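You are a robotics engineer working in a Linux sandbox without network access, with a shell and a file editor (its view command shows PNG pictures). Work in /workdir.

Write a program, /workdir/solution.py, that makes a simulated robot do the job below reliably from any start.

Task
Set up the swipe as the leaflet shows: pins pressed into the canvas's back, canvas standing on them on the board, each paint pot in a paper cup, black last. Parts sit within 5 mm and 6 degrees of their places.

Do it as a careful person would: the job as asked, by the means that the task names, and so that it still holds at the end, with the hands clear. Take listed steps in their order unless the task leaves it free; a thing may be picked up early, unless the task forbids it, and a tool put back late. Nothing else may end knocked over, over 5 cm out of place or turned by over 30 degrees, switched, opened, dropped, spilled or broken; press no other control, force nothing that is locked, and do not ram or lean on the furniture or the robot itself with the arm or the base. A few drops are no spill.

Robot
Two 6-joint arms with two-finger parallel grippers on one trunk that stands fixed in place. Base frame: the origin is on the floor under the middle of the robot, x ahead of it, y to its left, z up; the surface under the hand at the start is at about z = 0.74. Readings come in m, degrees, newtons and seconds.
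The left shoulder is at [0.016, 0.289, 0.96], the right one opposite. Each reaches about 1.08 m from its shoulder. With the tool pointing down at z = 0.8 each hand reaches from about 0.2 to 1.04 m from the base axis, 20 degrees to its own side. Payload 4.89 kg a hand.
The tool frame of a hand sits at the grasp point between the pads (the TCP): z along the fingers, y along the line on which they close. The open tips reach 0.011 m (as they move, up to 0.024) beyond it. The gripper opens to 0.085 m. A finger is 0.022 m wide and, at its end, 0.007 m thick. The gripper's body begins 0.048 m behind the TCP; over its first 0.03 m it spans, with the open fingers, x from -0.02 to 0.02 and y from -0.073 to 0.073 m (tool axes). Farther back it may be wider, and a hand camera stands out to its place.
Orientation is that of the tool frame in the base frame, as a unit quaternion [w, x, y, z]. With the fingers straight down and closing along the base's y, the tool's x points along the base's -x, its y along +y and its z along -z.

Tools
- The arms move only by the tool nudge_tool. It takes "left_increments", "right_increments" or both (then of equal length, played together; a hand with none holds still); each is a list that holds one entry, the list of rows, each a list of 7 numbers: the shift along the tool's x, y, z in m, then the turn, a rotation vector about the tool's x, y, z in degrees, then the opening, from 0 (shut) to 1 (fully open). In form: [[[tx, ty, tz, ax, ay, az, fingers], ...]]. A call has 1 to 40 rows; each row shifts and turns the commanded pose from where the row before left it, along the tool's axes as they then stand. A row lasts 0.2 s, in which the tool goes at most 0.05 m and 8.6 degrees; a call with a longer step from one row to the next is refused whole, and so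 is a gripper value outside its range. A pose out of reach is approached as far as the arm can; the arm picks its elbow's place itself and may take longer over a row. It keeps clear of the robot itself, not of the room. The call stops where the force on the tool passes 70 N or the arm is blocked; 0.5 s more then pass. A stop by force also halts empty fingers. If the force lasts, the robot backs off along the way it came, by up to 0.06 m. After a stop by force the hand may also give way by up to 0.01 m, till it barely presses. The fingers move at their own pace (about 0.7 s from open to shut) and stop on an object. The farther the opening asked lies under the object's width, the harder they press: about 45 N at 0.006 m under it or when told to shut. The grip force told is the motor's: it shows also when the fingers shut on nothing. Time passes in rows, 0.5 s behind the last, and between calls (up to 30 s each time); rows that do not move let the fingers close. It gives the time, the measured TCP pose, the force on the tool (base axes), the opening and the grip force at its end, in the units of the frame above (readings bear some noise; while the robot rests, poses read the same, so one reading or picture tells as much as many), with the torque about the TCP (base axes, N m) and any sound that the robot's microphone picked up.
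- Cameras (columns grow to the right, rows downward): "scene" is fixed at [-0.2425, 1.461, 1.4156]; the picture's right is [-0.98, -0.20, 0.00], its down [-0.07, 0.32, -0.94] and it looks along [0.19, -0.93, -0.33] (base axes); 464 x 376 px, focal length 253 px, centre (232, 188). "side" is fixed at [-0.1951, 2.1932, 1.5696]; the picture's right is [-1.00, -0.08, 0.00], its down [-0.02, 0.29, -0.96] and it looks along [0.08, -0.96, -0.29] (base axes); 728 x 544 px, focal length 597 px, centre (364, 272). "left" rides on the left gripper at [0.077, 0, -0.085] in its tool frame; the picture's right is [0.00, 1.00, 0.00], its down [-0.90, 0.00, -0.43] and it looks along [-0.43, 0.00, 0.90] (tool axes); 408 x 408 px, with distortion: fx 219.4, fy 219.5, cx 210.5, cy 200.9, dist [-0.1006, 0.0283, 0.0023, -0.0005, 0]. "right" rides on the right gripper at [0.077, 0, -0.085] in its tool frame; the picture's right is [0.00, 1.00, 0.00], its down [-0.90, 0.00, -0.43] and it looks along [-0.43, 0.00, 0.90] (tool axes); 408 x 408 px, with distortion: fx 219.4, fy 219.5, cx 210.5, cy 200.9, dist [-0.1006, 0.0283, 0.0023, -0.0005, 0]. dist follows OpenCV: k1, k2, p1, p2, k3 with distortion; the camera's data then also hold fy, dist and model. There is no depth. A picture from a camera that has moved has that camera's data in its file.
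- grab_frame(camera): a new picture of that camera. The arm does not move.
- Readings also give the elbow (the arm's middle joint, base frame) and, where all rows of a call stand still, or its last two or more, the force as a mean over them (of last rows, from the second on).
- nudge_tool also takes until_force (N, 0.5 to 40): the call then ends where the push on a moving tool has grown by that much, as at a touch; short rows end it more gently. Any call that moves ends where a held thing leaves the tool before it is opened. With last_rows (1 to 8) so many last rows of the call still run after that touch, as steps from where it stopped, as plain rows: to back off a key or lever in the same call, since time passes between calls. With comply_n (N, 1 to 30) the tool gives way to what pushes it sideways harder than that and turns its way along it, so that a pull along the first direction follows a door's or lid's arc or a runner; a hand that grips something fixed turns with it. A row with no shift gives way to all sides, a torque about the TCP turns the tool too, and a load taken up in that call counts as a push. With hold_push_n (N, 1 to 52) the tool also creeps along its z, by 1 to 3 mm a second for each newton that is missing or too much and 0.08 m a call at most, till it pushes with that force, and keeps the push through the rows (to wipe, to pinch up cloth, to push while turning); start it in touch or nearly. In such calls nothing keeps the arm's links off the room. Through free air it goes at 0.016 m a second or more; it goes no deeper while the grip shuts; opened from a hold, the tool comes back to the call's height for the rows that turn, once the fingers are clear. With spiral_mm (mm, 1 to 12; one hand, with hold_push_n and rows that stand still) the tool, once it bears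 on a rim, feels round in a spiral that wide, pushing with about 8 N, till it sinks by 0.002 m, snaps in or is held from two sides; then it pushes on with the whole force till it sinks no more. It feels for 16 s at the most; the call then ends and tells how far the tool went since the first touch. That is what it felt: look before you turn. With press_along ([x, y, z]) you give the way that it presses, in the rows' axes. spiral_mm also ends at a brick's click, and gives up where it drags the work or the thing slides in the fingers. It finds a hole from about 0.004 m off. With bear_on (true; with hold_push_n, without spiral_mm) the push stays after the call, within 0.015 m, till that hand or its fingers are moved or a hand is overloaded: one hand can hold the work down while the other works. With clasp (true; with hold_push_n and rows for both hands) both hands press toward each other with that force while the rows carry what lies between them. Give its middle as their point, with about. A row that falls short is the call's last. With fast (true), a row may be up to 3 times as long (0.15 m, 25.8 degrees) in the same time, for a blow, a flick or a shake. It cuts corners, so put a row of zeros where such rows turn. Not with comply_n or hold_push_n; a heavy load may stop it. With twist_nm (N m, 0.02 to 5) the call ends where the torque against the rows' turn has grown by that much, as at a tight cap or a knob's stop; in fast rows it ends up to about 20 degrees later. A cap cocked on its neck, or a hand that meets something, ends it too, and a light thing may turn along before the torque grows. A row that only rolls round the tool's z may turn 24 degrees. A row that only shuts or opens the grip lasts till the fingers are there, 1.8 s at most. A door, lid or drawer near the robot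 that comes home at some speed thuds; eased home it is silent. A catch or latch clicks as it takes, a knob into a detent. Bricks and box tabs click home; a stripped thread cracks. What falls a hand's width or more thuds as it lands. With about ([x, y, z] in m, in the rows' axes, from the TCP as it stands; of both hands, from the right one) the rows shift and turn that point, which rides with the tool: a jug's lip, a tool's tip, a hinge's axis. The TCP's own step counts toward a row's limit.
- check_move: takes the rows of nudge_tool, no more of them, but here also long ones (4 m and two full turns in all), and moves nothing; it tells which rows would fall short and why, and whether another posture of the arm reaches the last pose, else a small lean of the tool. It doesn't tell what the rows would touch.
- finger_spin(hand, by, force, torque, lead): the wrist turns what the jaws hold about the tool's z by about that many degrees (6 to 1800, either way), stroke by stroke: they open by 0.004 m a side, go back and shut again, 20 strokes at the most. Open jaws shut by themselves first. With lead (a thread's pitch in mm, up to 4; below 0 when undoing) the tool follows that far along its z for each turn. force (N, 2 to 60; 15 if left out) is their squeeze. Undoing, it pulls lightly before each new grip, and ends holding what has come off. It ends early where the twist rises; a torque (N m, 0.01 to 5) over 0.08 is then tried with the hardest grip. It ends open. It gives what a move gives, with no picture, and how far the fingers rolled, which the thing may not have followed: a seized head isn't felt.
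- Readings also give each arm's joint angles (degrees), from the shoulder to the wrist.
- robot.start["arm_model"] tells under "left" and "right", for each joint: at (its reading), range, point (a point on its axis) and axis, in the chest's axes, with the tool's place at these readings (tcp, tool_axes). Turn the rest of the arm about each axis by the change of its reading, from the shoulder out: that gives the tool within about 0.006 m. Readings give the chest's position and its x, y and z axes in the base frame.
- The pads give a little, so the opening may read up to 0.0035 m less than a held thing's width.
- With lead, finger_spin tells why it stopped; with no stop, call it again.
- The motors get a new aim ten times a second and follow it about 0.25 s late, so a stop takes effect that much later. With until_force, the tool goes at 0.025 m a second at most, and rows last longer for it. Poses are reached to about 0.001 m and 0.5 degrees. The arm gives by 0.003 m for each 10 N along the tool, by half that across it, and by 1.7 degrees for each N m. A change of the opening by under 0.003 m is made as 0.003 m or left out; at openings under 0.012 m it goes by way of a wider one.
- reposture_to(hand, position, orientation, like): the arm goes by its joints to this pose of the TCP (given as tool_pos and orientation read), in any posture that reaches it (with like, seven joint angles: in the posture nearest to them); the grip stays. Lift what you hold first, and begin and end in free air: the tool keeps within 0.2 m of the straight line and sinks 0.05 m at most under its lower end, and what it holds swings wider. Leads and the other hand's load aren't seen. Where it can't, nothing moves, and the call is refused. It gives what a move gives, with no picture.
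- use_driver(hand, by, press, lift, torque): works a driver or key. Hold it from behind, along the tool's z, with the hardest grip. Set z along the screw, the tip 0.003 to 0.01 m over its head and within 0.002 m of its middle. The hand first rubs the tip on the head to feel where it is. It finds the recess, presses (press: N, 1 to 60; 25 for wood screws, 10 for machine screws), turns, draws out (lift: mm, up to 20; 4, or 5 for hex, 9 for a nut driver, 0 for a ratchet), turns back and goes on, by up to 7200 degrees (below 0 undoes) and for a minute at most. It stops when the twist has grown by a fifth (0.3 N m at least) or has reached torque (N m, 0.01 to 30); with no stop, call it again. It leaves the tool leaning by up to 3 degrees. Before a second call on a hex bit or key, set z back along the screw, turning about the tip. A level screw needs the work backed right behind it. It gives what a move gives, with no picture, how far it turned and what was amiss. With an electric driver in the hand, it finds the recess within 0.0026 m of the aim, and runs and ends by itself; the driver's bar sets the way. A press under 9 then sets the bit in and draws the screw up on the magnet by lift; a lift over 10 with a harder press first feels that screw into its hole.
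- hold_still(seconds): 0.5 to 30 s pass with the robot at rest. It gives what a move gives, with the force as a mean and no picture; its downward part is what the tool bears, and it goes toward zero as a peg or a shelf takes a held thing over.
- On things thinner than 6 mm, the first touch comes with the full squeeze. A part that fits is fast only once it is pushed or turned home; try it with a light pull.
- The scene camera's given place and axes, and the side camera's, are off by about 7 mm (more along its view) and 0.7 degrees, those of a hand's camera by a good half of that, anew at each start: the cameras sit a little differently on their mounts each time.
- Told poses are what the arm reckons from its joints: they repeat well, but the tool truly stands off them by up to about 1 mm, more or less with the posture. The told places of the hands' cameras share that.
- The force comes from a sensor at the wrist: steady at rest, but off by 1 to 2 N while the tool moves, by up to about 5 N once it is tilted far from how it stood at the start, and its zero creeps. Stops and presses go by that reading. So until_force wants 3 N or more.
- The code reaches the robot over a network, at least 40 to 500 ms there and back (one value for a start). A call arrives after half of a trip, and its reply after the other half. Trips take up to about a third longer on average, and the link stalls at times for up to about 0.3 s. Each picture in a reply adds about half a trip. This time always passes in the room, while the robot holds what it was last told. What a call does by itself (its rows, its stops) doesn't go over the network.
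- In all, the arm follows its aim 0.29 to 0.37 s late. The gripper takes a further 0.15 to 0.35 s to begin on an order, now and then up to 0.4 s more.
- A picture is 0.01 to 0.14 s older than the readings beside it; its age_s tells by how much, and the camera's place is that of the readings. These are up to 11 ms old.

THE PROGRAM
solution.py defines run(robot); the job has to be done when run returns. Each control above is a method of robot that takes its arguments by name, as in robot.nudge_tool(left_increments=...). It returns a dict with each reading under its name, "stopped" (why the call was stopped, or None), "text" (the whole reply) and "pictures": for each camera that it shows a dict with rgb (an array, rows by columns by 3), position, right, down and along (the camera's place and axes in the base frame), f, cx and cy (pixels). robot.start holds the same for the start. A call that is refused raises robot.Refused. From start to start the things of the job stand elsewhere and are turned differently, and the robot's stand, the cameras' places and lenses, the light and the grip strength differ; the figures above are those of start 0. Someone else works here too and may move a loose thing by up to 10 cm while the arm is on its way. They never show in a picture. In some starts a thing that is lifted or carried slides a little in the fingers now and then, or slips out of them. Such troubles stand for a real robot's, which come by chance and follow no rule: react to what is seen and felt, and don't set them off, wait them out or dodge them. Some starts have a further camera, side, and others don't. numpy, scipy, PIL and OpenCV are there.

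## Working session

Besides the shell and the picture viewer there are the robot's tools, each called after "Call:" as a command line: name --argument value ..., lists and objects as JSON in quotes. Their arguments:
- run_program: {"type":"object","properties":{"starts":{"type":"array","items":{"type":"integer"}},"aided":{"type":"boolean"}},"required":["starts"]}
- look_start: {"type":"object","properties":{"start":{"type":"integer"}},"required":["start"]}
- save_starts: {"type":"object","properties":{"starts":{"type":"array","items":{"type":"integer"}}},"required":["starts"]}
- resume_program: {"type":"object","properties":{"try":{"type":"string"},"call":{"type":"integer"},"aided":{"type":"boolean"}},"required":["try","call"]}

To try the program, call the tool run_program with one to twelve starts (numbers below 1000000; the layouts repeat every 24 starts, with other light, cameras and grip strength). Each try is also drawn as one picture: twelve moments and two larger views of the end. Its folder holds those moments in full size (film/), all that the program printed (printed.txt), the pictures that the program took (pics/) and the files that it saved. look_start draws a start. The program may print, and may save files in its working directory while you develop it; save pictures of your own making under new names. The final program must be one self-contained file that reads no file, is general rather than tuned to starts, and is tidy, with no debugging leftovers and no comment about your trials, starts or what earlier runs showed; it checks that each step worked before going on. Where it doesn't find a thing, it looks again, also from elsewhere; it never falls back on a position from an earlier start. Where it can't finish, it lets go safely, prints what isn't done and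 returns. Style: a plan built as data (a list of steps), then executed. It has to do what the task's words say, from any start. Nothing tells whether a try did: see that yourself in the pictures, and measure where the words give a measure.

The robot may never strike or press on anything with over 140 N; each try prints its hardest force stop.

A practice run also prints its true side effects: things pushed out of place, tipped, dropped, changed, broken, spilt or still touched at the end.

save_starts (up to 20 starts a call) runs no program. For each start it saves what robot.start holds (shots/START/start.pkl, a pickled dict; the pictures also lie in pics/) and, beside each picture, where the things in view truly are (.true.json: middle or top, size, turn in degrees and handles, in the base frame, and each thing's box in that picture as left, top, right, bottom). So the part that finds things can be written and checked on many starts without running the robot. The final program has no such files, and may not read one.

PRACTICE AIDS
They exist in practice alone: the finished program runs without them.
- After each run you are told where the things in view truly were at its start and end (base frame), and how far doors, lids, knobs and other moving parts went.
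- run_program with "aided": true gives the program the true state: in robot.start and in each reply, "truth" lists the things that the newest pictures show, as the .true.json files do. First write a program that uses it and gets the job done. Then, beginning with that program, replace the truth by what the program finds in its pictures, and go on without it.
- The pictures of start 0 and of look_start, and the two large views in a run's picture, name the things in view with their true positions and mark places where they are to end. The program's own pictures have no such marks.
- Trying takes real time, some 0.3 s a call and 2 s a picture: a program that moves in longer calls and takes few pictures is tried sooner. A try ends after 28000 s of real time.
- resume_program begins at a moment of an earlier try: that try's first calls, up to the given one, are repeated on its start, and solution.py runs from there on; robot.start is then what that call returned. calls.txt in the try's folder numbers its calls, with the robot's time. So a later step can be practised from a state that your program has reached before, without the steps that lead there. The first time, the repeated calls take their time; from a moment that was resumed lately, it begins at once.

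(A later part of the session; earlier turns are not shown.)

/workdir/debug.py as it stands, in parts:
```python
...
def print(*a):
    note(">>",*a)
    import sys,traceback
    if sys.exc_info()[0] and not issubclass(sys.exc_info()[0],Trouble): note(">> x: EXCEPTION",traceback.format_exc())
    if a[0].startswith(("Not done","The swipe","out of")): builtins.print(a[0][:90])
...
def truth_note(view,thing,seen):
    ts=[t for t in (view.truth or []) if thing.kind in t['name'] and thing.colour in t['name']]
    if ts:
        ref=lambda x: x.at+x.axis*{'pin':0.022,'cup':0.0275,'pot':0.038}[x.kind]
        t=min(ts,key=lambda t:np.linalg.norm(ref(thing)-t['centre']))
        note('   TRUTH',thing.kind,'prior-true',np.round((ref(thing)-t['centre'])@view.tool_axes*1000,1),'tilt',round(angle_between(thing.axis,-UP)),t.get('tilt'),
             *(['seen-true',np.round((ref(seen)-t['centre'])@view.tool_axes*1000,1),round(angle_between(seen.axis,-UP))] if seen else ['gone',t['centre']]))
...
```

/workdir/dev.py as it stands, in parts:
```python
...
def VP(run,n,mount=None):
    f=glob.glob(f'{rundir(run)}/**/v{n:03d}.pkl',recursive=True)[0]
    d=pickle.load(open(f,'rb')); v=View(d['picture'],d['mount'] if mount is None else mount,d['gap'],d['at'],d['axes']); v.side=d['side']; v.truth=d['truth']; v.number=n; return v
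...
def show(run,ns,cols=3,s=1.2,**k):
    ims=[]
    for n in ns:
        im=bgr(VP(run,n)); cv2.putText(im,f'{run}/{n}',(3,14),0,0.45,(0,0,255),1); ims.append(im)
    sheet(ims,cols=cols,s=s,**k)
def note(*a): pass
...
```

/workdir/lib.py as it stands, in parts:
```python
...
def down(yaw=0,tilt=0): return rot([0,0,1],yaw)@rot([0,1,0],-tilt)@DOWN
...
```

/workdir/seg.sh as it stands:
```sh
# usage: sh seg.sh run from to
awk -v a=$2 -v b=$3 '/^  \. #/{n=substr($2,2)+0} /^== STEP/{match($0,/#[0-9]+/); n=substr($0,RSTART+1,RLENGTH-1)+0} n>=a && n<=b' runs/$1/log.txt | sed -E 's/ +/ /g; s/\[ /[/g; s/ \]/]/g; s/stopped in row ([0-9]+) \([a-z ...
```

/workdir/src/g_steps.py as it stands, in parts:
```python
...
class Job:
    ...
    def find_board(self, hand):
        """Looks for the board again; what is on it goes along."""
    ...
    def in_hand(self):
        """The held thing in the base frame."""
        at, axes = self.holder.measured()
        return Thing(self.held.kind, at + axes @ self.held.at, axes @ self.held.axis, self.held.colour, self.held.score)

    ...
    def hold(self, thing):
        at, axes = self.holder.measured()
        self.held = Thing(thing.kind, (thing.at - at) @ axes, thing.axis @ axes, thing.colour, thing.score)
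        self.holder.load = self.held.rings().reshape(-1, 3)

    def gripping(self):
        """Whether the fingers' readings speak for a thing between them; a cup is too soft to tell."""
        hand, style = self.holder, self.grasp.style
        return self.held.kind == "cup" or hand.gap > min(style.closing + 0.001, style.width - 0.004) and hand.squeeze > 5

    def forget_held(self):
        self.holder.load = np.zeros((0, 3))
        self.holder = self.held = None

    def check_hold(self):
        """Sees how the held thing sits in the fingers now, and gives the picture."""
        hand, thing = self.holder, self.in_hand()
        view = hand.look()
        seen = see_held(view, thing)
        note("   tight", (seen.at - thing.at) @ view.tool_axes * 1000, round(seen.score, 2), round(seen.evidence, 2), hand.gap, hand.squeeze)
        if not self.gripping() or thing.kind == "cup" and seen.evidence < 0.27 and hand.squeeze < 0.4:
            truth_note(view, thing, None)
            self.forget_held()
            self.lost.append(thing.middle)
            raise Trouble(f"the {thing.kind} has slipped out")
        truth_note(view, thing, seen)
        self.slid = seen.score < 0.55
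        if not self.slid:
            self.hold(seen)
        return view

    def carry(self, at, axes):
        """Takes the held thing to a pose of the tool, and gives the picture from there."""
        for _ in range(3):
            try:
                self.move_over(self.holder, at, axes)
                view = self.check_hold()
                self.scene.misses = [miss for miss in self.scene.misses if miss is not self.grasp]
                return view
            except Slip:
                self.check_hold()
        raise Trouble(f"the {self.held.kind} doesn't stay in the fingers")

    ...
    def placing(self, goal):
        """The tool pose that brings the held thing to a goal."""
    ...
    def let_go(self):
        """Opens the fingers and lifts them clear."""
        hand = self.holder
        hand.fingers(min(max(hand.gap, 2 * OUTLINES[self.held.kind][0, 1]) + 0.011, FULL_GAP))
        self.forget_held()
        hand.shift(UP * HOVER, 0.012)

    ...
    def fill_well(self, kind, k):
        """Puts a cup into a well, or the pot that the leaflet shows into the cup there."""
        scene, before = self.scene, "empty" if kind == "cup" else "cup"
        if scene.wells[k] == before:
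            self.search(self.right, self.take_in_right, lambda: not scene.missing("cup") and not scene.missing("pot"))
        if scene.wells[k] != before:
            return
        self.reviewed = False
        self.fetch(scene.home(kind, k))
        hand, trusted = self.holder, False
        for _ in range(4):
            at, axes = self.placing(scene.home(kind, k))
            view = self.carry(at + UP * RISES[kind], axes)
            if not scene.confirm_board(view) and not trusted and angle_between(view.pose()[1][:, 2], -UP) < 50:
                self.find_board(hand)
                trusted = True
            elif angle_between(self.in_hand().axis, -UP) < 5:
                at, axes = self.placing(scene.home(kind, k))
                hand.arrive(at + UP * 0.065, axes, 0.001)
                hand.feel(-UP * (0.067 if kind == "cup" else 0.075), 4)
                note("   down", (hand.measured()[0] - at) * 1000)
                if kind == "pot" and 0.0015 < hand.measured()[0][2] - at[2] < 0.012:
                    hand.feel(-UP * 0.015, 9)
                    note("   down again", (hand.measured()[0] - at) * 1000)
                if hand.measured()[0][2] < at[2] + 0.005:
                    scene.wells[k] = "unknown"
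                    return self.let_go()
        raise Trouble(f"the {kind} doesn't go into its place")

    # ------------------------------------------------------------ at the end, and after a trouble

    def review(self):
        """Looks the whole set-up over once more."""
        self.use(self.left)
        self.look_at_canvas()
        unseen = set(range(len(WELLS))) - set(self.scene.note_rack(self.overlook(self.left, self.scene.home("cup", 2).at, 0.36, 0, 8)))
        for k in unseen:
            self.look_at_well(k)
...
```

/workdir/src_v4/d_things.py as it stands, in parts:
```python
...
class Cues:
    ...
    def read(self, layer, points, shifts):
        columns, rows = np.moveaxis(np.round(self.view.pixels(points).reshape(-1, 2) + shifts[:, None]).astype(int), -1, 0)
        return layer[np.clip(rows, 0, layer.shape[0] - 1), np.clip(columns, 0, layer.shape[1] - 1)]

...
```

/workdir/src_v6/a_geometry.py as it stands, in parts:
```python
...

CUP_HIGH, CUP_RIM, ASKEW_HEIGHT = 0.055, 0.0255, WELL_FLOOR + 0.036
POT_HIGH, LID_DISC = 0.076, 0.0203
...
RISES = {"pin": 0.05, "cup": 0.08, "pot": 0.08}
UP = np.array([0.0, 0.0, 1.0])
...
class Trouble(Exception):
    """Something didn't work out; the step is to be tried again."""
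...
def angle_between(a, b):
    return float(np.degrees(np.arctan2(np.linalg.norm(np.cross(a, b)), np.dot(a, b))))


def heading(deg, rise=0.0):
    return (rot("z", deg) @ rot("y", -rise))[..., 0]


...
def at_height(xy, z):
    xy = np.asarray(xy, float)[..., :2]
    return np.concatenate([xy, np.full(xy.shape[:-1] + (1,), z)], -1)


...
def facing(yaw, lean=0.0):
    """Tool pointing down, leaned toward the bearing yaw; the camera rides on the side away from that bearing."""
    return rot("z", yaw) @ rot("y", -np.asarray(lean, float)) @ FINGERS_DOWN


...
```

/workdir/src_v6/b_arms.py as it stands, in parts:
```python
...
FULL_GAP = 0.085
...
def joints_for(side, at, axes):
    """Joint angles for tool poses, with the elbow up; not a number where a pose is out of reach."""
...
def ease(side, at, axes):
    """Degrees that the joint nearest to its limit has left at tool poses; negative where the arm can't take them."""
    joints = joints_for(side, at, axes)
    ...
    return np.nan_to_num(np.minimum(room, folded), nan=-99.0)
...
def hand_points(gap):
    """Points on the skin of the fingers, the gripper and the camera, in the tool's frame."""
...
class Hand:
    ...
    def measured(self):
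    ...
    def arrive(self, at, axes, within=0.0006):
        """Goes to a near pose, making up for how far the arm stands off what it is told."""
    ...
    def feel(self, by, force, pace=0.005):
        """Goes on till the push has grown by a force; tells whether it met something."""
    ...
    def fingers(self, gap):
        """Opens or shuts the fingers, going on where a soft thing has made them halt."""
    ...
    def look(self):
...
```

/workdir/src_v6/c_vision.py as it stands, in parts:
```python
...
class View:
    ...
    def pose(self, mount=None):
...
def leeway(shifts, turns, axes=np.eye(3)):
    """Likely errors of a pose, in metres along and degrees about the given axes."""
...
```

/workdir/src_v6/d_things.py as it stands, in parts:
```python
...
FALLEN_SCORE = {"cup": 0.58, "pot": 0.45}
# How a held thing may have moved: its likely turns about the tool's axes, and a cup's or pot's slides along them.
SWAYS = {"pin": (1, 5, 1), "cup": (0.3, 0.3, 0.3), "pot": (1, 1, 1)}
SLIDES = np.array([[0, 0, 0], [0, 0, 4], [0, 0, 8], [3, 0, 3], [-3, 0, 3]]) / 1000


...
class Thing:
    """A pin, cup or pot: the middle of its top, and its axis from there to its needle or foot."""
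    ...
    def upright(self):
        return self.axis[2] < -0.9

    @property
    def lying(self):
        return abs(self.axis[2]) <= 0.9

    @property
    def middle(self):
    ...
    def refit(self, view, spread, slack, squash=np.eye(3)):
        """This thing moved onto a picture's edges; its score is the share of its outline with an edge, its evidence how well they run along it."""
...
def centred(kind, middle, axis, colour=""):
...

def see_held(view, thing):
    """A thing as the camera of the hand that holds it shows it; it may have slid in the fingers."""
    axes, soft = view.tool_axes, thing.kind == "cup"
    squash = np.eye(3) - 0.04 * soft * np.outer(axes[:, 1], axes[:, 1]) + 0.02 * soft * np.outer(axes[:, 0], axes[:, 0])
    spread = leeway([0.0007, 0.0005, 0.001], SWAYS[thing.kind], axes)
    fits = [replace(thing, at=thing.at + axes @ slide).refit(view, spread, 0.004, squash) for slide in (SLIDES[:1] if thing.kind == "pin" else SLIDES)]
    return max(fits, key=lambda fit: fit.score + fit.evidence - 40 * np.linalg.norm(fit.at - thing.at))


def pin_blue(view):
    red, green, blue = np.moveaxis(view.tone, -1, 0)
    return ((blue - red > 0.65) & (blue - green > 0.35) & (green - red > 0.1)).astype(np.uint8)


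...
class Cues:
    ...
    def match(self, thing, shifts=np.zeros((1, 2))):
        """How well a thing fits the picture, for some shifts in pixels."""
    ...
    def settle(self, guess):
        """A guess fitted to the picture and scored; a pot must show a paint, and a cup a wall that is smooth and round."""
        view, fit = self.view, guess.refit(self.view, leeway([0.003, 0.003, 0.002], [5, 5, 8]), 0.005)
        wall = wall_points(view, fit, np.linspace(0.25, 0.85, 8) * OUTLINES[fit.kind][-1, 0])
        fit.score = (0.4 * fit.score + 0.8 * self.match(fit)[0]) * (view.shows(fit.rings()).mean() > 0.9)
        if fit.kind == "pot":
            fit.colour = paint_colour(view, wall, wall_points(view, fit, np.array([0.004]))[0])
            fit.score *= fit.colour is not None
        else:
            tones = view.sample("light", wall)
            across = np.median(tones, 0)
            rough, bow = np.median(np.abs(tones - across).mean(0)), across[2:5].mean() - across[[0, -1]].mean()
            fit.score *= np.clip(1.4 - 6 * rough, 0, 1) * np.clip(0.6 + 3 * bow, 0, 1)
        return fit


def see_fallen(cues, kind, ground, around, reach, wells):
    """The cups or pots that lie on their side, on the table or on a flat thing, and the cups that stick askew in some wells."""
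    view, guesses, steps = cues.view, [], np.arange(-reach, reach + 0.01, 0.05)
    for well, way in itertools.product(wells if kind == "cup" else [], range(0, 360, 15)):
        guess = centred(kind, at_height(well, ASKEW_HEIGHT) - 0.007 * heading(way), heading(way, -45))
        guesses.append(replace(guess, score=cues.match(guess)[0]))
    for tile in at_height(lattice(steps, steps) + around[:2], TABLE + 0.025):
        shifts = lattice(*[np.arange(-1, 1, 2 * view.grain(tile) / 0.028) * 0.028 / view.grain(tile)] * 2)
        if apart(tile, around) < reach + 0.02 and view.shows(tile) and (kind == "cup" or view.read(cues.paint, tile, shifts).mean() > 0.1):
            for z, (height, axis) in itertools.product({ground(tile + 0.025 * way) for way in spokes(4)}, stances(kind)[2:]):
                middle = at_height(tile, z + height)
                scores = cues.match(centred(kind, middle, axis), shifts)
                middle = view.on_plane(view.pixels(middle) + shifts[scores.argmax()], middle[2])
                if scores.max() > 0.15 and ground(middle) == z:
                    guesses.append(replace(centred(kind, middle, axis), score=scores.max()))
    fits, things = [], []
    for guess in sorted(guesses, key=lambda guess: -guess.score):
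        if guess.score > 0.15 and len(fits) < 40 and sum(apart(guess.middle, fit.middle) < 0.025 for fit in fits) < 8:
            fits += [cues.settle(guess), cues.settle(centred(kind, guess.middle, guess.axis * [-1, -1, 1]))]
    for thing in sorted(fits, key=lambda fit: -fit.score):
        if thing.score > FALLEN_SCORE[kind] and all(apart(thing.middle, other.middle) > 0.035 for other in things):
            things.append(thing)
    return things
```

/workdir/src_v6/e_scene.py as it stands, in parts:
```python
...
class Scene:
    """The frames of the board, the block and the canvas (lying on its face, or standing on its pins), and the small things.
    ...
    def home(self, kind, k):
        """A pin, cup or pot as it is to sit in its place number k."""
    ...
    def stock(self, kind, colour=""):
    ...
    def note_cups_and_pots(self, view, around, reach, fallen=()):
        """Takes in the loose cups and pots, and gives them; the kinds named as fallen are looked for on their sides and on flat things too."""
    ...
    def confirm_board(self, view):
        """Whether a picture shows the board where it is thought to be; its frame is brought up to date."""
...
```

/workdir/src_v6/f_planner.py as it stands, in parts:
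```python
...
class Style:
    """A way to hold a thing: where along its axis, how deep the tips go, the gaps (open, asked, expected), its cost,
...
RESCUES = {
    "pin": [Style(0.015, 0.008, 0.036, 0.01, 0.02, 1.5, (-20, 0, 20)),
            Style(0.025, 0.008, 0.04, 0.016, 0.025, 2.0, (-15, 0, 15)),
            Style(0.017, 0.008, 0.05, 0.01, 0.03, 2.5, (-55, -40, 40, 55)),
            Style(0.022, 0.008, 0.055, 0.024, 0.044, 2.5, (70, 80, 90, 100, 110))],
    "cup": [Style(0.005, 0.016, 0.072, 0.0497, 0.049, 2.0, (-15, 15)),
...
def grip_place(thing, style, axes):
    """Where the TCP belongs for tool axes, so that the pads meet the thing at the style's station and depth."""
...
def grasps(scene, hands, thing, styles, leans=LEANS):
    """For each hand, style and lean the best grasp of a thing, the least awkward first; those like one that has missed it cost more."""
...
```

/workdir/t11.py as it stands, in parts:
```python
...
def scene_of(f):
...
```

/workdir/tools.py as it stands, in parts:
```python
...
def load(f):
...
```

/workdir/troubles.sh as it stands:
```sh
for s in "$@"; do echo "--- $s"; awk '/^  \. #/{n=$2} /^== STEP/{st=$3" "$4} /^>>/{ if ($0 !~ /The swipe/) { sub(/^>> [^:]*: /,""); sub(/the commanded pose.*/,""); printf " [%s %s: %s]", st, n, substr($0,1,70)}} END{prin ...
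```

View /workdir/pics/a.png

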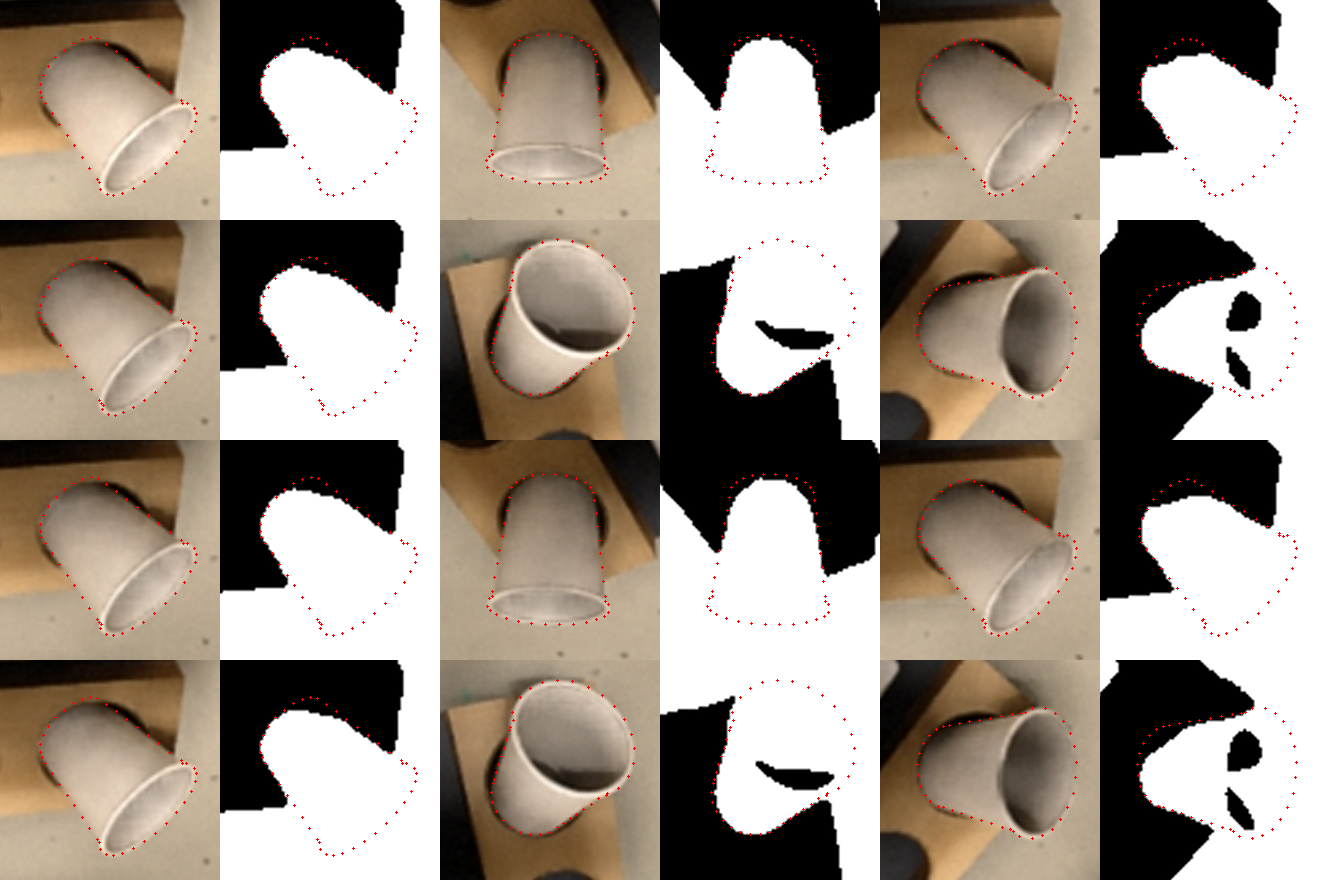

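```bash
cd /workdir && cat t11.py | head -30; cat > x.py <<'E'
from dev import *
show('040_start66',[80,81,83],cols=3,s=1.2)
E
python x.py
```

```text
exec(open('dev.py').read())
def scene_of(f):
    st=pickle.load(open(f,'rb'))
    sc=Scene(); vars(sc).update(st['scene']); sc.loose=[Thing(**t) for t in st['scene']['loose']]; return sc
class H: pass
L,R=H(),H(); L.side='left'; R.side='right'
if __name__=='__main__':
  sc=scene_of('runs/038_start51/s119.pkl')
  print(sc.block,sc.lying,sc.holes,[(t.kind,t.at,t.axis) for t in sc.loose if t.kind=='pin'])
  pin=[t for t in sc.loose if t.kind=='pin'][0]
  goal=sc.home('pin',sc.holes.index('empty'))
  opts=grasps(sc,[L,R],pin,STYLES['pin',False]+RESCUES['pin'])
  spots=free_spots(sc,pin,goal.at)
  for g in opts:
    lv=[leavings(sc,g,pin,s) for s in spots[:6]]
    print(g.hand.side,g.style.station,round(g.cost,1),round(angle_between(g.axes[:,2],-UP)),round(g.axes[2,0],2),round(bearing(g.axes[:,2])),g.at,[len(l) for l in lv])
```

View /workdir/pics/a.png

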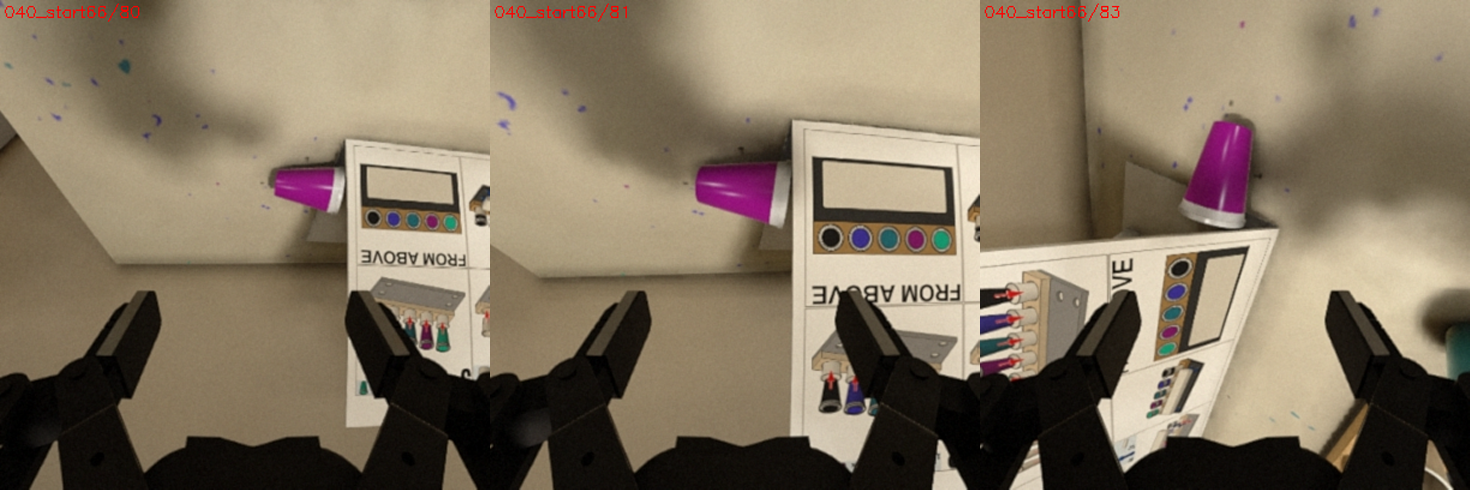

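```bash
cd /workdir && cat > x.py <<'E'
from t11 import *
import t11
sc=scene_of('runs/040_start66/s289.pkl')
pot=sc.stock('pot','magenta')[0]; print(pot, pot.middle)
for name,st in [('e2e',RESCUES['pot'][1])]+[(f'skew{k} gap{g}',Style(0.045,0.012,g,0.03,0.045,2.0,(-k,k),80)) for k in (25,35,45,55) for g in (0.06,0.075,0.085)]+[('e2e80',Style(0.038, 0.008, FULL_GAP, 0.068, 0.076, 3.5, (90,),80))]:
    gs=grasps(sc,[R],pot,[st],np.arange(-80.,81,5))
    print(name,[(round(angle_between(g.axes[:,2],-UP)),round(g.cost,1)) for g in gs[:4]])
for lean in range(30,80,5):
    ax=facing(0,lean); at=grip_place(pot,RESCUES['pot'][1],ax[None])[0]
    print(lean,at,ease('right',at,ax),joints_for('right',at,ax).round(),(at+hand_points(FULL_GAP)@ax.T)[:,2].min())
E
python x.py; python - <<'E'
import json,glob,numpy as np
xs=[];ls=[]
for f in glob.glob('/workdir/shots/*/pics/*scene.true.json')+glob.glob('/workdir/shots/*/*scene*.true.json'):
    d=json.load(open(f)); d=d if isinstance(d,list) else d.get('things',d)
    for t in d:
        if 'pot' in t['name']: xs.append(t.get('centre',t.get('middle'))[0])
        if 'leaf' in t['name']: ls.append(t)
print(len(xs),np.sort(xs)[-25:]); print(ls[:3])
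E
```

```text
Thing(kind='pot', at=array([ 1.136 , -0.3065,  0.7683]), axis=array([-0.0258, -0.9822, -0.186 ]), colour='magenta', score=np.float64(1.057724127097071), evidence=0.8568007607695228) [ 1.135  -0.3438  0.7612]
e2e []
skew25 gap0.06 []
skew25 gap0.075 []
skew25 gap0.085 []
skew35 gap0.06 []
skew35 gap0.075 []
skew35 gap0.085 []
skew45 gap0.06 []
skew45 gap0.075 []
skew45 gap0.085 []
skew55 gap0.06 []
skew55 gap0.075 []
skew55 gap0.085 []
e2e80 []
30 [ 1.1332 -0.3438  0.7707] -99.0 [-3. nan nan nan 88. -3.] 0.7561882445504372
35 [ 1.1327 -0.3438  0.7709] -99.0 [-4. nan nan nan 88. -3.] 0.756027939411722
40 [ 1.1322 -0.3438  0.7709] -99.0 [-4. nan nan nan 88. -3.] 0.755846313399334
45 [ 1.1318 -0.3438  0.7708] -99.0 [-4. nan nan nan 87. -3.] 0.7483008807822176
50 [ 1.1314 -0.3438  0.7705] -99.0 [-4. nan nan nan 87. -2.] 0.7381734812159896
55 [ 1.1312 -0.3438  0.7702] -99.0 [-4. nan nan nan 87. -2.] 0.7281606439837748
60 [ 1.1313 -0.3438  0.7697] -99.0 [-4. nan nan nan 87. -2.] 0.7183385728228269
65 [ 1.1318 -0.3438  0.769 ] -99.0 [-4. nan nan nan 86. -2.] 0.7087820196254093
70 [ 1.1329 -0.3438  0.7683] -99.0 [-4. nan nan nan 86. -1.] 0.6995637155317591
75 [ 1.1354 -0.3438  0.7674] -99.0 [-4. nan nan nan 86. -1.] 0.6907538174021932
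120 [1.    1.008 1.012 1.013 1.015 1.015 1.015 1.018 1.023 1.026 1.026 1.031
 1.031 1.036 1.037 1.039 1.039 1.045 1.055 1.065 1.066 1.085 1.092 1.112
 1.126]
[]
```

```bash
cd /workdir && python - <<'E'
import re
def sub(p,a,b):
    s=open(p).read(); assert s.count(a)==1,(p,a,s.count(a)); open(p,'w').write(s.replace(a,b))
d='src/d_things.py'; g='src/g_steps.py'
sub(d,'''# How a held thing may have moved: its likely turns about the tool's axes, and a cup's or pot's slides along them.
SWAYS = {"pin": (1, 5, 1), "cup": (0.3, 0.3, 0.3), "pot": (1, 1, 1)}
SLIDES = np.array([[0, 0, 0], [0, 0, 4], [0, 0, 8], [3, 0, 3], [-3, 0, 3]]) / 1000
''','')
sub(d,'''        return self.axis[2] < -0.9
''','''        return self.axis[2] < -0.97
''')
sub(d,"abs(self.axis[2]) <= 0.9\n","abs(self.axis[2]) <= 0.97\n")
s=open(d).read(); i=s.index('def see_held'); j=s.index('def pin_blue')
s=s[:i]+'''def see_held_pin(view, pin):
    """A pin as the camera of the hand that holds it shows it; it may have turned in the fingers."""
    return pin.refit(view, leeway([0.0007, 0.0005, 0.001], [1, 5, 1], view.tool_axes), 0.004)


def shows_held_cup(view, cup):
    """Whether a hand's camera shows a cup in its fingers, which squash it a little and may have let it slide down."""
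    axes = view.tool_axes
    squash, spread = axes @ np.diag([1.02, 0.96, 1]) @ axes.T, leeway([0.0007, 0.0005, 0.001], [0.3, 0.3, 0.3], axes)
    return any(replace(cup, at=cup.at - UP * slide).refit(view, spread, 0.004, squash).evidence > 0.3 for slide in (0, 0.004, 0.008))


'''+s[j:]
open(d,'w').write(s)
sub(d,'''a pot must show a paint, and a cup a wall that is smooth and round."""''','''a pot must show a paint, and a cup on its side a wall that is smooth and round."""''')
sub(d,'''            fit.score *= fit.colour is not None
        else:
''','''            fit.score *= fit.colour is not None
        elif guess.axis[2] > -0.5:
''')
sub(d,'''    for well, way in itertools.product(wells if kind == "cup" else [], range(0, 360, 15)):
        guess = centred(kind, at_height(well, ASKEW_HEIGHT) - 0.007 * heading(way), heading(way, -45))
''','''    for well, way, tilt in itertools.product(wells if kind == "cup" else [], range(0, 360, 15), (20, 32, 45)):
        guess = centred(kind, at_height(well, ASKEW_HEIGHT) - 0.007 * heading(way), heading(way, tilt - 90))
''')
sub('src/a_geometry.py','WELL_FLOOR + 0.036','WELL_FLOOR + 0.035')
s=open(g).read(); i=s.index('    def check_hold'); j=s.index('    def carry')
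s=s[:i]+'''    def check_hold(self):
        """Makes sure that the held thing is still in the fingers, and gives the hand's picture."""
        hand, thing = self.holder, self.in_hand()
        view = hand.look()
        truth_note(view, thing, thing)
        if not self.gripping() or thing.kind == "cup" and hand.squeeze < 0.4 and not shows_held_cup(view, thing):
            self.forget_held()
            self.lost.append(thing.middle)
            raise Trouble(f"the {thing.kind} has slipped out")
        if thing.kind == "pin":
            seen = see_held_pin(view, thing)
            note("   tight", (seen.at - thing.at) @ view.tool_axes * 1000, round(seen.score, 2), round(seen.evidence, 2), hand.gap, hand.squeeze)
            self.slid = seen.score < 0.55
            self.hold(thing if self.slid else seen)
        return view

'''+s[j:]
i=s.index('        hand, trusted = self.holder, False'); j=s.index('    # ------------------------------------------------------------ at the end')
s=s[:i]+'''        hand, (at, axes) = self.holder, self.placing(scene.home(kind, k))
        view = self.carry(at + UP * RISES[kind], axes)
        if not scene.confirm_board(view) and angle_between(view.pose()[1][:, 2], -UP) < 50:
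            self.find_board(hand)
            at, axes = self.placing(scene.home(kind, k))
            self.carry(at + UP * RISES[kind], axes)
        at, axes = self.placing(scene.home(kind, k))
        hand.arrive(at + UP * 0.065, axes, 0.001)
        hand.feel(-UP * (0.067 if kind == "cup" else 0.075), 4)
        note("   down", (hand.measured()[0] - at) * 1000)
        if kind == "pot" and 0.0015 < hand.measured()[0][2] - at[2] < 0.015:
            hand.feel(-UP * 0.015, 9)
            note("   down again", (hand.measured()[0] - at) * 1000)
        if hand.measured()[0][2] > at[2] + (0.005 if kind == "cup" else 0.015):
            raise Trouble(f"the {kind} doesn't go into its place")
        scene.wells[k] = "unknown"
        self.let_go()

'''+s[j:]
open(g,'w').write(s)
E
grep -n "see_held\|SWAYS\|SLIDES" src/*.py
cat > x.py <<'E'
from dev import *
import re
# presence test: present cups, and gone cups
P=[];G=[]
for f in sorted(glob.glob('runs/02[5-9]*/log.txt')+glob.glob('runs/0[34]*/log.txt')):
    run=f.split('/')[1]; look=None; L=open(f).read().split('\n')
    for i,l in enumerate(L):
        if 'look v' in l: look=int(l.split()[1][1:])
        m=re.match(r'   TRUTH cup prior-true \[(.*?)\] tilt (\d+) (\S+) (\S+)',l)
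        if m and m[3]!='None' and int(m[2])<4 and 'tight' in L[i-1]:
            off=np.array(m[1].split(),float)/1000; v=VP(run,look); ts=[t for t in v.truth if 'cup' in t['name']]
            c=min((np.array(t['centre'])+v.tool_axes@off for t in ts),key=lambda c:np.linalg.norm(c+UP*0.0275-v.tool_at))
            cup=Thing('cup',c+UP*0.0275,-UP); axes=v.tool_axes
            squash, spread = axes @ np.diag([1.02, 0.96, 1]) @ axes.T, leeway([0.0007, 0.0005, 0.001], [0.3, 0.3, 0.3], axes)
            e=max(replace(cup, at=cup.at - UP * slide).refit(v, spread, 0.004, squash).evidence for slide in (0, 0.004, 0.008))
            (G if np.linalg.norm(off)>0.03 else P).append((round(e,2),float(L[i-1].split()[-1]),run[:3]+run[9:],look))
print(len(P),sorted(P)[:10]); print(sorted(P,key=lambda p:p[1])[:25]); print(sorted(G))
sc=Scene(); sc.board=np.array([0.7503,0.0604,-90.0]); sc.standing=sc.board.copy(); sc.wells=['unknown']+['empty']*4
for n in range(50,58):
    v=VP('040_start65',n); t=time.time(); sc.loose=[]
    print(n,[(c.middle.round(4),round(angle_between(c.axis,-UP)),round(c.score,2)) for c in sc.note_cups_and_pots(v,sc.home('cup',0).at,0.1,['cup'])],round(time.time()-t,1))
E
python x.py
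```

```text
src/d_things.py:92:def see_held_pin(view, pin):
src/g_steps.py:188:            seen = see_held_pin(view, thing)
273 [(0.24, 1.0, '03850', 68), (0.25, 0.9, '03850', 51), (0.38, 1.1, '03863', 80), (0.38, 1.2, '03850', 67), (0.42, 0.5, '04061', 51), (0.45, 1.5, '02517', 71), (0.47, 0.7, '04065', 49), (0.47, 1.0, '04059', 58), (0.47, 1.3, '02632', 62), (0.47, 1.9, '03867', 72)]
[(0.84, 0.0, '03849', 57), (0.9, 0.0, '03849', 59), (0.64, 0.0, '03867', 63), (0.7, 0.0, '04064', 46), (0.71, 0.1, '02639', 84), (0.73, 0.1, '02646', 71), (0.8, 0.1, '04056', 57), (0.71, 0.1, '04064', 88), (0.7, 0.2, '02639', 82), (0.68, 0.2, '04060', 63), (0.88, 0.2, '04066', 55), (0.9, 0.3, '02516', 45), (0.78, 0.3, '02528', 51), (0.61, 0.3, '02633', 51), (0.68, 0.3, '03863', 52), (0.66, 0.3, '04057', 41), (0.89, 0.3, '04066', 47), (0.83, 0.4, '02527', 56), (0.81, 0.4, '02528', 52), (0.85, 0.4, '02529', 63), (0.62, 0.4, '02633', 47), (0.62, 0.4, '02634', 73), (0.84, 0.4, '02634', 81), (0.8, 0.4, '02636', 55), (0.63, 0.4, '03848', 57)]
[(-0.33, 0.1, '04054', 74), (-0.21, 0.1, '04055', 48), (-0.19, 0.1, '04054', 70), (-0.13, 0.1, '04064', 63), (-0.06, 0.1, '02639', 78), (-0.04, 0.0, '02644', 62), (0.02, 0.0, '02644', 67), (0.19, 0.1, '04055', 57), (0.25, 0.1, '02530', 58), (0.36, 0.1, '04055', 47)]
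50 [(array([0.8676, 0.2023, 0.7865]), 32, np.float64(0.75))] 5.8
51 [(array([0.8677, 0.2026, 0.7871]), 34, np.float64(0.76))] 5.3
52 [(array([0.8675, 0.2022, 0.787 ]), 34, np.float64(0.77))] 5.1
53 [(array([0.8679, 0.2025, 0.7867]), 34, np.float64(0.75))] 4.7
54 [(array([0.8676, 0.2021, 0.7862]), 32, np.float64(0.94))] 4.6
55 [(array([0.867 , 0.2016, 0.7853]), 31, np.float64(0.68))] 4.6
56 [(array([0.8674, 0.2023, 0.7867]), 33, np.float64(0.72))] 4.6
57 [(array([0.8676, 0.2018, 0.7874]), 33, np.float64(0.72))] 4.5
```

```bash
cd /workdir && sed -i 's/squash).evidence > 0.3 for slide/squash).evidence > 0.45 for slide/' src/d_things.py && cat > mode.py <<'E'
DEADLINE=_time.time()+4800
SKIP=lambda job,name: 'pot' in name or name[:5] in ('cup 3','cup 4','cup 5') or 'looked' in name
E
sh resume.sh runs/040_start65 197 mode.py
```

```text
(no output)
```

Call:
resume_program --try "040_start65" --call 197 --aided true

```text
start 65: the program ran to its end; ended at 641 s after 52 calls; force stops 0; side effects: none; picture: runs/041_start65/film.png
truly, at the start (base frame, m): narrow canvas middle [0.793, 0.322, 0.751], turned 7.0 degrees; small paper cup middle [0.643, -0.173, 0.768], turned -2.0 degrees; green paint pot middle [0.946, -0.189, 0.778], turned -152.0 degrees; small paper cup middle [0.666, -0.278, 0.768], turned -11.0 degrees; magenta paint pot middle [1.112, -0.276, 0.778], turned -163.0 degrees; small paper cup middle [0.705, -0.364, 0.768], turned -24.0 degrees; teal paint pot middle [0.849, -0.203, 0.778], turned 0.0 degrees; small paper cup middle [0.74, -0.179, 0.768], turned -18.0 degrees; violet paint pot middle [0.801, -0.376, 0.778], turned -160.0 degrees; small paper cup middle [0.747, -0.263, 0.768], turned -2.0 degrees; black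 paint pot middle [0.863, -0.284, 0.778], turned 0.0 degrees; blue push pin middle [0.97, 0.46, 0.752], turned 140.0 degrees; blue push pin middle [0.944, 0.193, 0.752], turned 107.0 degrees; blue push pin middle [0.903, 0.433, 0.752], turned 21.0 degrees; blue push pin middle [0.893, 0.522, 0.752], turned 54.0 degrees; pin block middle [0.797, 0.45, 0.75], turned -90.0 degrees
truly, at the end (base frame, m): narrow canvas middle [0.752, 0.061, 0.794], turned 90.0 degrees; small paper cup middle [0.864, 0.127, 0.78], turned -122.0 degrees; green paint pot middle [0.946, -0.189, 0.778], turned -152.0 degrees; small paper cup middle [0.865, 0.196, 0.78], turned -104.0 degrees; magenta paint pot middle [1.112, -0.276, 0.778], turned -163.0 degrees; small paper cup middle [0.705, -0.364, 0.768], turned -24.0 degrees; teal paint pot middle [0.849, -0.203, 0.778], turned 0.0 degrees; small paper cup middle [0.74, -0.179, 0.768], turned -18.0 degrees; violet paint pot middle [0.801, -0.376, 0.778], turned -160.0 degrees; small paper cup middle [0.747, -0.263, 0.768], turned -2.0 degrees; black paint pot middle [0.863, -0.284, 0.778], turned 0.0 degrees; blue push pin middle [0.789, 0.2, 0.774], turned -97.0 degrees; blue push pin middle [0.715, 0.199, 0.774], turned -108.0 degrees; blue push pin middle [0.789, -0.077, 0.774], turned -130.0 degrees; blue push pin middle [0.715, -0.078, 0.774], turned -179.0 degrees; pin block middle [0.797, 0.45, 0.75], turned -90.0 degrees
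The swipe is set up.
```

```bash
cd /workdir && sh seg.sh 041_start65 197 235 170 | grep -v "board marks"; sh troubles.sh 041_start65
```

```text
== STEP cup 1 in the rack #197 real 536 cpu 1
 . #198 502.5 r [0.8128 0.1612 0.943] e[-0.6 0.3 0.4] F[1.4 -0.5 -0.1] g0.0853 0.1 
 look v053 right
 rack {3: 'empty', 2: 'empty', 1: 'empty'}
== STEP cup 1 in the rack #199 real 544 cpu 6
 . #200 514.0 r [0.4976 -0.5492 1.0485] e[-2.4 0.8 -1.5] F[-0.1 0.9 -0.8] g0.0853 0.0 
 . #201 518.7 l [0.8793 0.2034 0.9418] e[-0.4 1.2 -0.2] F[-0.1 0.4 -0.1] g0.0853 0.1 
 look v054 left
 room cup [0.8729 0.2146 0.8112] [0.9404 0.3306 0.795]
 . #203 530.7 l [0.873 0.2153 0.8518] e[0.5 1.7 -0.4] F[0. 0.2 0.3] g0.0705 0.1 
 look v055 left
 hover cup [1.6523 0.6743 0.] 0.1867530893946791 0.71 0.78
 . #205 532.1 l [0.8743 0.2142 0.8518] e[0.7 1.5 -0.8] F[-0.3 0.4 0.3] g0.0705 0.0 
 . #206 534.8 l [0.8743 0.2143 0.813] e[0.7 1.6 -0.1] F[-0.3 0.2 0.2] g0.0705 0.0 
 . #207 536.3 l [0.8743 0.2144 0.8134] e[0.7 1.7 0.3] F[-0.1 0.6 0.8] g0.0493 0.9 
 . #208 540.2 l [0.9395 0.3301 0.8208] e[-0.1 1.4 -0.5] F[-1.2 0.9 -1.2] g0.0493 1.0 
 look v056 left
 TRUTH cup prior-true [1.7 0.4 -2.5] tilt 0 1 seen-true [1.7 0.4 -2.5] 0
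 . #210 541.6 l [0.9396 0.3291 0.816] e[-0.1 1.7 -0.8] F[-0.9 1. -1.5] g0.0493 1.1 
 . #211 543.9 l [0.9395 0.3292 0.7947] e[-0.2 1.8 -0.4] F[-1.3 1. 0.3] g0.0493 1.8 @10 the held thing left
 . #212 545.2 l [0.9395 0.3292 0.7945] e[0. 0. -0.2] F[-1.1 0.5 -0.8] g0.064 0.1 
 . #213 547.1 l [0.9395 0.3292 0.8351] e[0. 0. 0.4] F[-1.2 1.3 -1.5] g0.064 0.0 
 . #214 554.0 l [0.9566 0.3311 0.9274] e[0.1 0.1 0.] F[-0.2 0.3 -0.4] g0.0853 0.1 
 look v057 left
 plan cup [0.9402 0.3312 0.795] [-0. -0. -1.] 0.81
 ('left', 0.07, 1.5, 10) None
 . #216 557.4 l [0.9409 0.3311 0.8372] e[0.2 -0.1 -0.1] F[-0.6 0.2 0.2] g0.07 0.0 
 look v058 left
 hover cup [0.0986 0.31 0.] 7.016709298534876e-15 0.75 0.76
 . #218 560.3 l [0.9409 0.3307 0.7978] e[0.2 -0.5 0.5] F[-0.7 0.1 0.2] g0.07 0.0 
 . #219 561.6 l [0.9409 0.3307 0.7981] e[0.2 -0.5 0.8] F[-0.7 0. 0.8] g0.0495 1.1 
 . #220 565.1 l [0.8649 0.1961 0.8908] e[-0. 0.3 0.7] F[-0.3 0. -0.4] g0.0495 0.8 
 look v059 left
 TRUTH cup prior-true [-0.3 0. -0.1] tilt 0 0 seen-true [-0.3 0. -0.1] 0
 . #222 566.7 l [0.8647 0.195 0.8745] e[-0.8 -0. 0.1] F[-0.3 0. 0.4] g0.0495 0.6 
 . #223 568.0 l [0.8657 0.1951 0.8756] e[-0.5 -0.3 0.6] F[-0.8 0.1 0.1] g0.0495 1.0 
 . #224 571.9 l [0.8659 0.1958 0.8091] e[-0.3 0.4 1.1] F[-0.3 -0.2 1.2] g0.0495 1.3 
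 down [0.4551 0.4188 -1.]
 . #225 573.3 l [0.8659 0.1958 0.8087] e[-0.3 0.4 0.7] F[-0.2 -0.4 0.4] g0.0645 0.1 
 . #226 575.2 l [0.8658 0.1957 0.8486] e[-0.4 0.3 0.6] F[-0.1 -0.3 -0.3] g0.0645 0.1 
 . #227 577.7 l [0.8601 0.1967 0.9522] e[0.1 0.5 0.4] F[-0.4 0.1 -0.1] g0.0853 0.0 
 look v060 left
 rack {3: 'empty', 2: 'empty', 1: 'empty', 0: 'cup'}
== STEP cup 2 in the rack #228 real 607 cpu 15
 . #229 583.1 l [0.6591 -0.1716 0.9279] e[0.5 0.6 0.5] F[0.4 0.6 -0.3] g0.0853 0.1 
 look v061 left
 plan cup [0.6423 -0.173 0.795] [-0. -0. -1.] 0.7
 ('right', 0.07, 2.1, 25) None
 . #231 589.8 l [0.5001 0.5506 1.0507] e[0.1 0.6 0.7] F[0. -0.5 0.3] g0.0853 0.1 
 . #232 595.0 r [0.6394 -0.1716 0.8374] e[-2. 1.4 -1.] F[-0.5 0.3 0.4] g0.07 0.0 
 look v062 right
 hover cup [-0.2006 1.0023 0.] 7.016709298534876e-15 1.0 0.89
 . #234 596.5 r [0.6406 -0.1724 0.8382] e[-2.7 1. -1.2] F[-0.6 0.9 0.3] g0.07 0.0 
 . #235 599.1 r [0.6413 -0.172 0.7986] e[-2. 1.4 -0.9] F[-0.5 0.4 0.9] g0.07 0.1 
--- 041_start65
```

```bash
cd /workdir && sh seg.sh 040_start55 100 113 170; echo; sh seg.sh 040_start60 25 33 170; echo; grep -h -A2 "tight" runs/040*/log.txt | grep -B1 "TRUTH pin" | awk '/tight/{t=$0} /TRUTH/{print t, $0}' | sed -E 's/ +/ /g' | awk '{ for(i=1;i<=NF;i++) if ($i ~ /\]$/) {s=$(i+1); break}; if (s<0.68) print}' | cut -c1-170
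```

```text
 . #100 292.3 l [0.9345 0.3101 0.8844] e[-0.7 0.3 0.5] F[-1.1 0.5 0.1] g0.0851 0.1 
 look v029 left
 plan pin [0.9089 0.3278 0.7502] [-0.0654 -0.994 0.0872] 0.92
 ('left', 0.038, 3.5, 50) None
 . #102 300.2 l [0.909 0.3355 0.8057] e[-0.4 0.4 0.4] F[-2.3 -2. -0.2] g0.0381 0.0 
 look v030 left
 hover pin [-0.0984 0.2257 0.] 0.3570357774338291 0.92 0.8
 . #104 303.4 l [0.9092 0.3343 0.7654] e[-0.2 -0.8 0.5] F[-2. -1.8 0.1] g0.0381 0.1 
 . #105 305.5 l [0.9091 0.3343 0.7655] e[-0.3 -0.8 0.6] F[-2.2 -2. 0.3] g0.0195 31.7 
 . #106 311.1 l [0.6547 0.1288 0.8228] e[-0.7 0.8 -0.1] F[1.4 2.1 -0.3] g0.0195 32.0 
 look v031 left
 tight [-0.0881 -0.1433 -0.1335] 0.73 0.68 0.0195 32.0
 TRUTH pin prior-true [2.5 0.3 -3.8] tilt 0 11 seen-true [2.1 0. -3.6] 1
 hole [0.6534 0.1467 0.762] [0.6538 0.1437 0.793]
 . #108 312.7 l [0.6546 0.1293 0.8139] e[-0.7 0.2 0.1] F[1.4 1.4 -0.3] g0.0195 31.8 
 . #109 314.1 l [0.6546 0.1293 0.8139] e[-0.7 -0.4 0.3] F[1.7 1.3 -0.5] g0.0195 32.3 
 . #110 315.4 l [0.6543 0.1304 0.813] e[-1. 0. -0.4] F[1.6 2.1 -0.4] g0.0195 31.9 
 . #111 327.4 l [0.6564 0.122 0.7904] e[1.1 -8.4 -23.] F[1.6 1.7 1.5] g0.0195 31.9 @3 it sank and bears ag the left tool went since the first touch: [0.0017, -0.0082, -0.
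 pressed False [1.7912 -7.9187 -20.3238] 327.4 @3 it sank and bears again, or is held from two sides
 . #112 330.0 l [0.6567 0.1219 0.8222] e[0.3 -0.1 -0.5] F[1.9 1.6 -1.5] g0.0195 32.1 
>> pin 4 pressed into the canvas: the pin doesn't go in
 look v032 left
 tight [0.0013 -0.0048 -0.0171] 0.05 -0.05 0.0195 32.1
 TRUTH pin prior-true [19.5 -0.5 -4.4] tilt 6 66 seen-true [19.5 -0.5 -4.4] 6

 . #25 73.7 l [1.0206 0.3635 0.8849] e[-1.3 -0.4 -0.8] F[1.2 -0.7 0.1] g0.0853 0.1 
 look v012 left
 plan pin [1.0221 0.3534 0.7502] [0.821 0.5642 0.0872] 0.89
 ('left', 0.038, 3.5, 50) None
 . #27 81.3 l [1.0154 0.3499 0.8044] e[-0.7 0.6 -0.9] F[1.7 0.3 2.6] g0.0383 0.0 
 look v013 left
 hover pin [0.5503 1.1213 0.] 0.142495302342625 0.92 0.89
 . #29 83.0 l [1.017 0.3503 0.8054] e[-0.4 0.4 -0.8] F[2.3 -0.8 1.6] g0.0383 0.1 
 . #30 86.0 l [1.0166 0.3503 0.7657] e[-0.8 0.4 -0.4] F[1.7 -0.2 2.] g0.0383 0.0 
 . #31 88.1 l [1.0166 0.3503 0.7657] e[-0.8 0.4 -0.4] F[1.6 -0.5 1.8] g0.0197 44.9 
 . #32 94.9 l [0.9153 0.19 0.8237] e[-1. -0. -0.3] F[0.8 0.1 0.2] g0.0197 44.8 
 look v014 left
 tight [0.4956 0.1465 0.3187] 0.52 0.77 0.0197 44.8
 TRUTH pin prior-true [-1.1 -0.2 1.7] tilt 0 0 seen-true [-0.6 0. 2.] 0
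 hole [0.932 0.1835 0.762] [0.9308 0.183 0.793]
>> pin 1 pressed into the canvas: the pin has slid in the fingers
 look v015 left
 tight [0.4625 0.1087 0.3994] 0.52 0.77 0.0197 44.8
 TRUTH pin prior-true [-1.1 -0.2 1.7] tilt 0 0 seen-true [-0.5 -0.1 1.9] 1

 tight [0. 0. 0.] 0.0 0.38 0.0195 31.8 TRUTH pin prior-true [-0.8 0.9 -2.8] tilt 95 92 seen-true [-0.8 0.9 -2.8] 95
 tight [ 0.0013 -0.0048 -0.0171] 0.05 -0.05 0.0195 32.1 TRUTH pin prior-true [19.5 -0.5 -4.4] tilt 6 66 seen-true [19.5 -0.5 -4.4] 6
 tight [0.0662 0.0184 0.0631] 0.1 -0.03 0.0195 31.9 TRUTH pin prior-true [18.5 -0.7 -3.5] tilt 95 35 seen-true [18.7 -0.6 -3.5] 95
 tight [0.2193 0.4966 0.0966] 0.59 0.83 0.0221 30.2 TRUTH pin prior-true [-1. -1.1 -0.5] tilt 95 95 seen-true [-0.8 -0.5 0. ] 94
 tight [-0.4693 0.1867 -0.7836] 0.26 0.56 0.0243 29.5 TRUTH pin prior-true [ 1.8 -1.8 0.8] tilt 95 95 seen-true [ 1.5 -1.5 -0.6] 97
 tight [ 0.2538 -0.0666 0.1979] 0.67 0.81 0.0198 23.8 TRUTH pin prior-true [-0.2 -0.2 0.2] tilt 0 1 seen-true [-0.1 -0.3 0.5] 0
 tight [ 0.7658 -0.3111 1.031 ] 0.52 0.48 0.0442 30.0 TRUTH pin prior-true [-0.4 2.3 0.1] tilt 95 96 seen-true [0.5 2. 1.4] 95
 tight [0.2885 0.6027 0.2574] 0.63 0.79 0.0196 28.8 TRUTH pin prior-true [ 0.2 -1.3 -0.3] tilt 0 2 seen-true [ 0.3 -0.2 0.2] 1
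 tight [-0.1215 0.0633 -0.1032] 0.43 0.63 0.0223 31.4 TRUTH pin prior-true [ 1.6 -0.9 -1.7] tilt 95 94 seen-true [ 1.3 -0.8 -2.3] 96
 tight [0.4956 0.1465 0.3187] 0.52 0.77 0.0197 44.8 TRUTH pin prior-true [-1.1 -0.2 1.7] tilt 0 0 seen-true [-0.6 0. 2. ] 0
 tight [0.4625 0.1087 0.3994] 0.52 0.77 0.0197 44.8 TRUTH pin prior-true [-1.1 -0.2 1.7] tilt 0 0 seen-true [-0.5 -0.1 1.9] 1
 tight [0. 0. 0.] 0.0 0.63 0.0203 44.7 TRUTH pin prior-true [0.3 0.1 0.1] tilt 95 94 seen-true [0.3 0.1 0.1] 95
 tight [0.2477 0.0184 0.365 ] 0.67 0.84 0.0197 44.9 TRUTH pin prior-true [-0.4 -0.2 -0.3] tilt 0 1 seen-true [-0.1 -0.2 0. ] 0
 tight [ 0.0608 -0.4066 -0.1086] 0.58 0.85 0.0199 25.7 TRUTH pin prior-true [-0.2 0.3 -0.1] tilt 0 1 seen-true [-0.5 -0.2 0.1] 1
 tight [0.0323 0.0028 0.035 ] 0.34 0.35 0.0359 24.8 TRUTH pin prior-true [-0.1 1. 0.6] tilt 96 98 seen-true [-0.1 1. 0.6] 95
 tight [ 0.5104 -0.1346 0.4578] 0.65 0.81 0.0195 24.5 TRUTH pin prior-true [ 0.1 0.4 -0.9] tilt 0 2 seen-true [ 0.3 0.1 -0.1] 1
 tight [ 0.0464 -0.0608 0.0356] 0.62 0.84 0.0195 24.5 TRUTH pin prior-true [ 0. -0.2 0.1] tilt 0 1 seen-true [-0.2 -0.4 0.4] 1
 tight [0. 0. 0.] 0.0 0.91 0.02 29.8 TRUTH pin prior-true [ 0.3 0.3 -0.1] tilt 95 95 seen-true [ 0.3 0.3 -0.1] 95
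 tight [0. 0. 0.] 0.0 0.52 0.0195 29.3 TRUTH pin prior-true [1.3 0.1 0.5] tilt 95 93 seen-true [1.3 0.1 0.5] 95
 tight [0. 0. 0.] 0.0 0.95 0.0195 28.4 TRUTH pin prior-true [ 0.1 0.6 -0.1] tilt 95 94 seen-true [ 0.1 0.6 -0.1] 95
 tight [0.3278 0.1303 0.127 ] 0.59 0.89 0.0196 18.1 TRUTH pin prior-true [ 0.4 -0.5 0.2] tilt 0 0 seen-true [ 0.6 -0.2 0.5] 0
```

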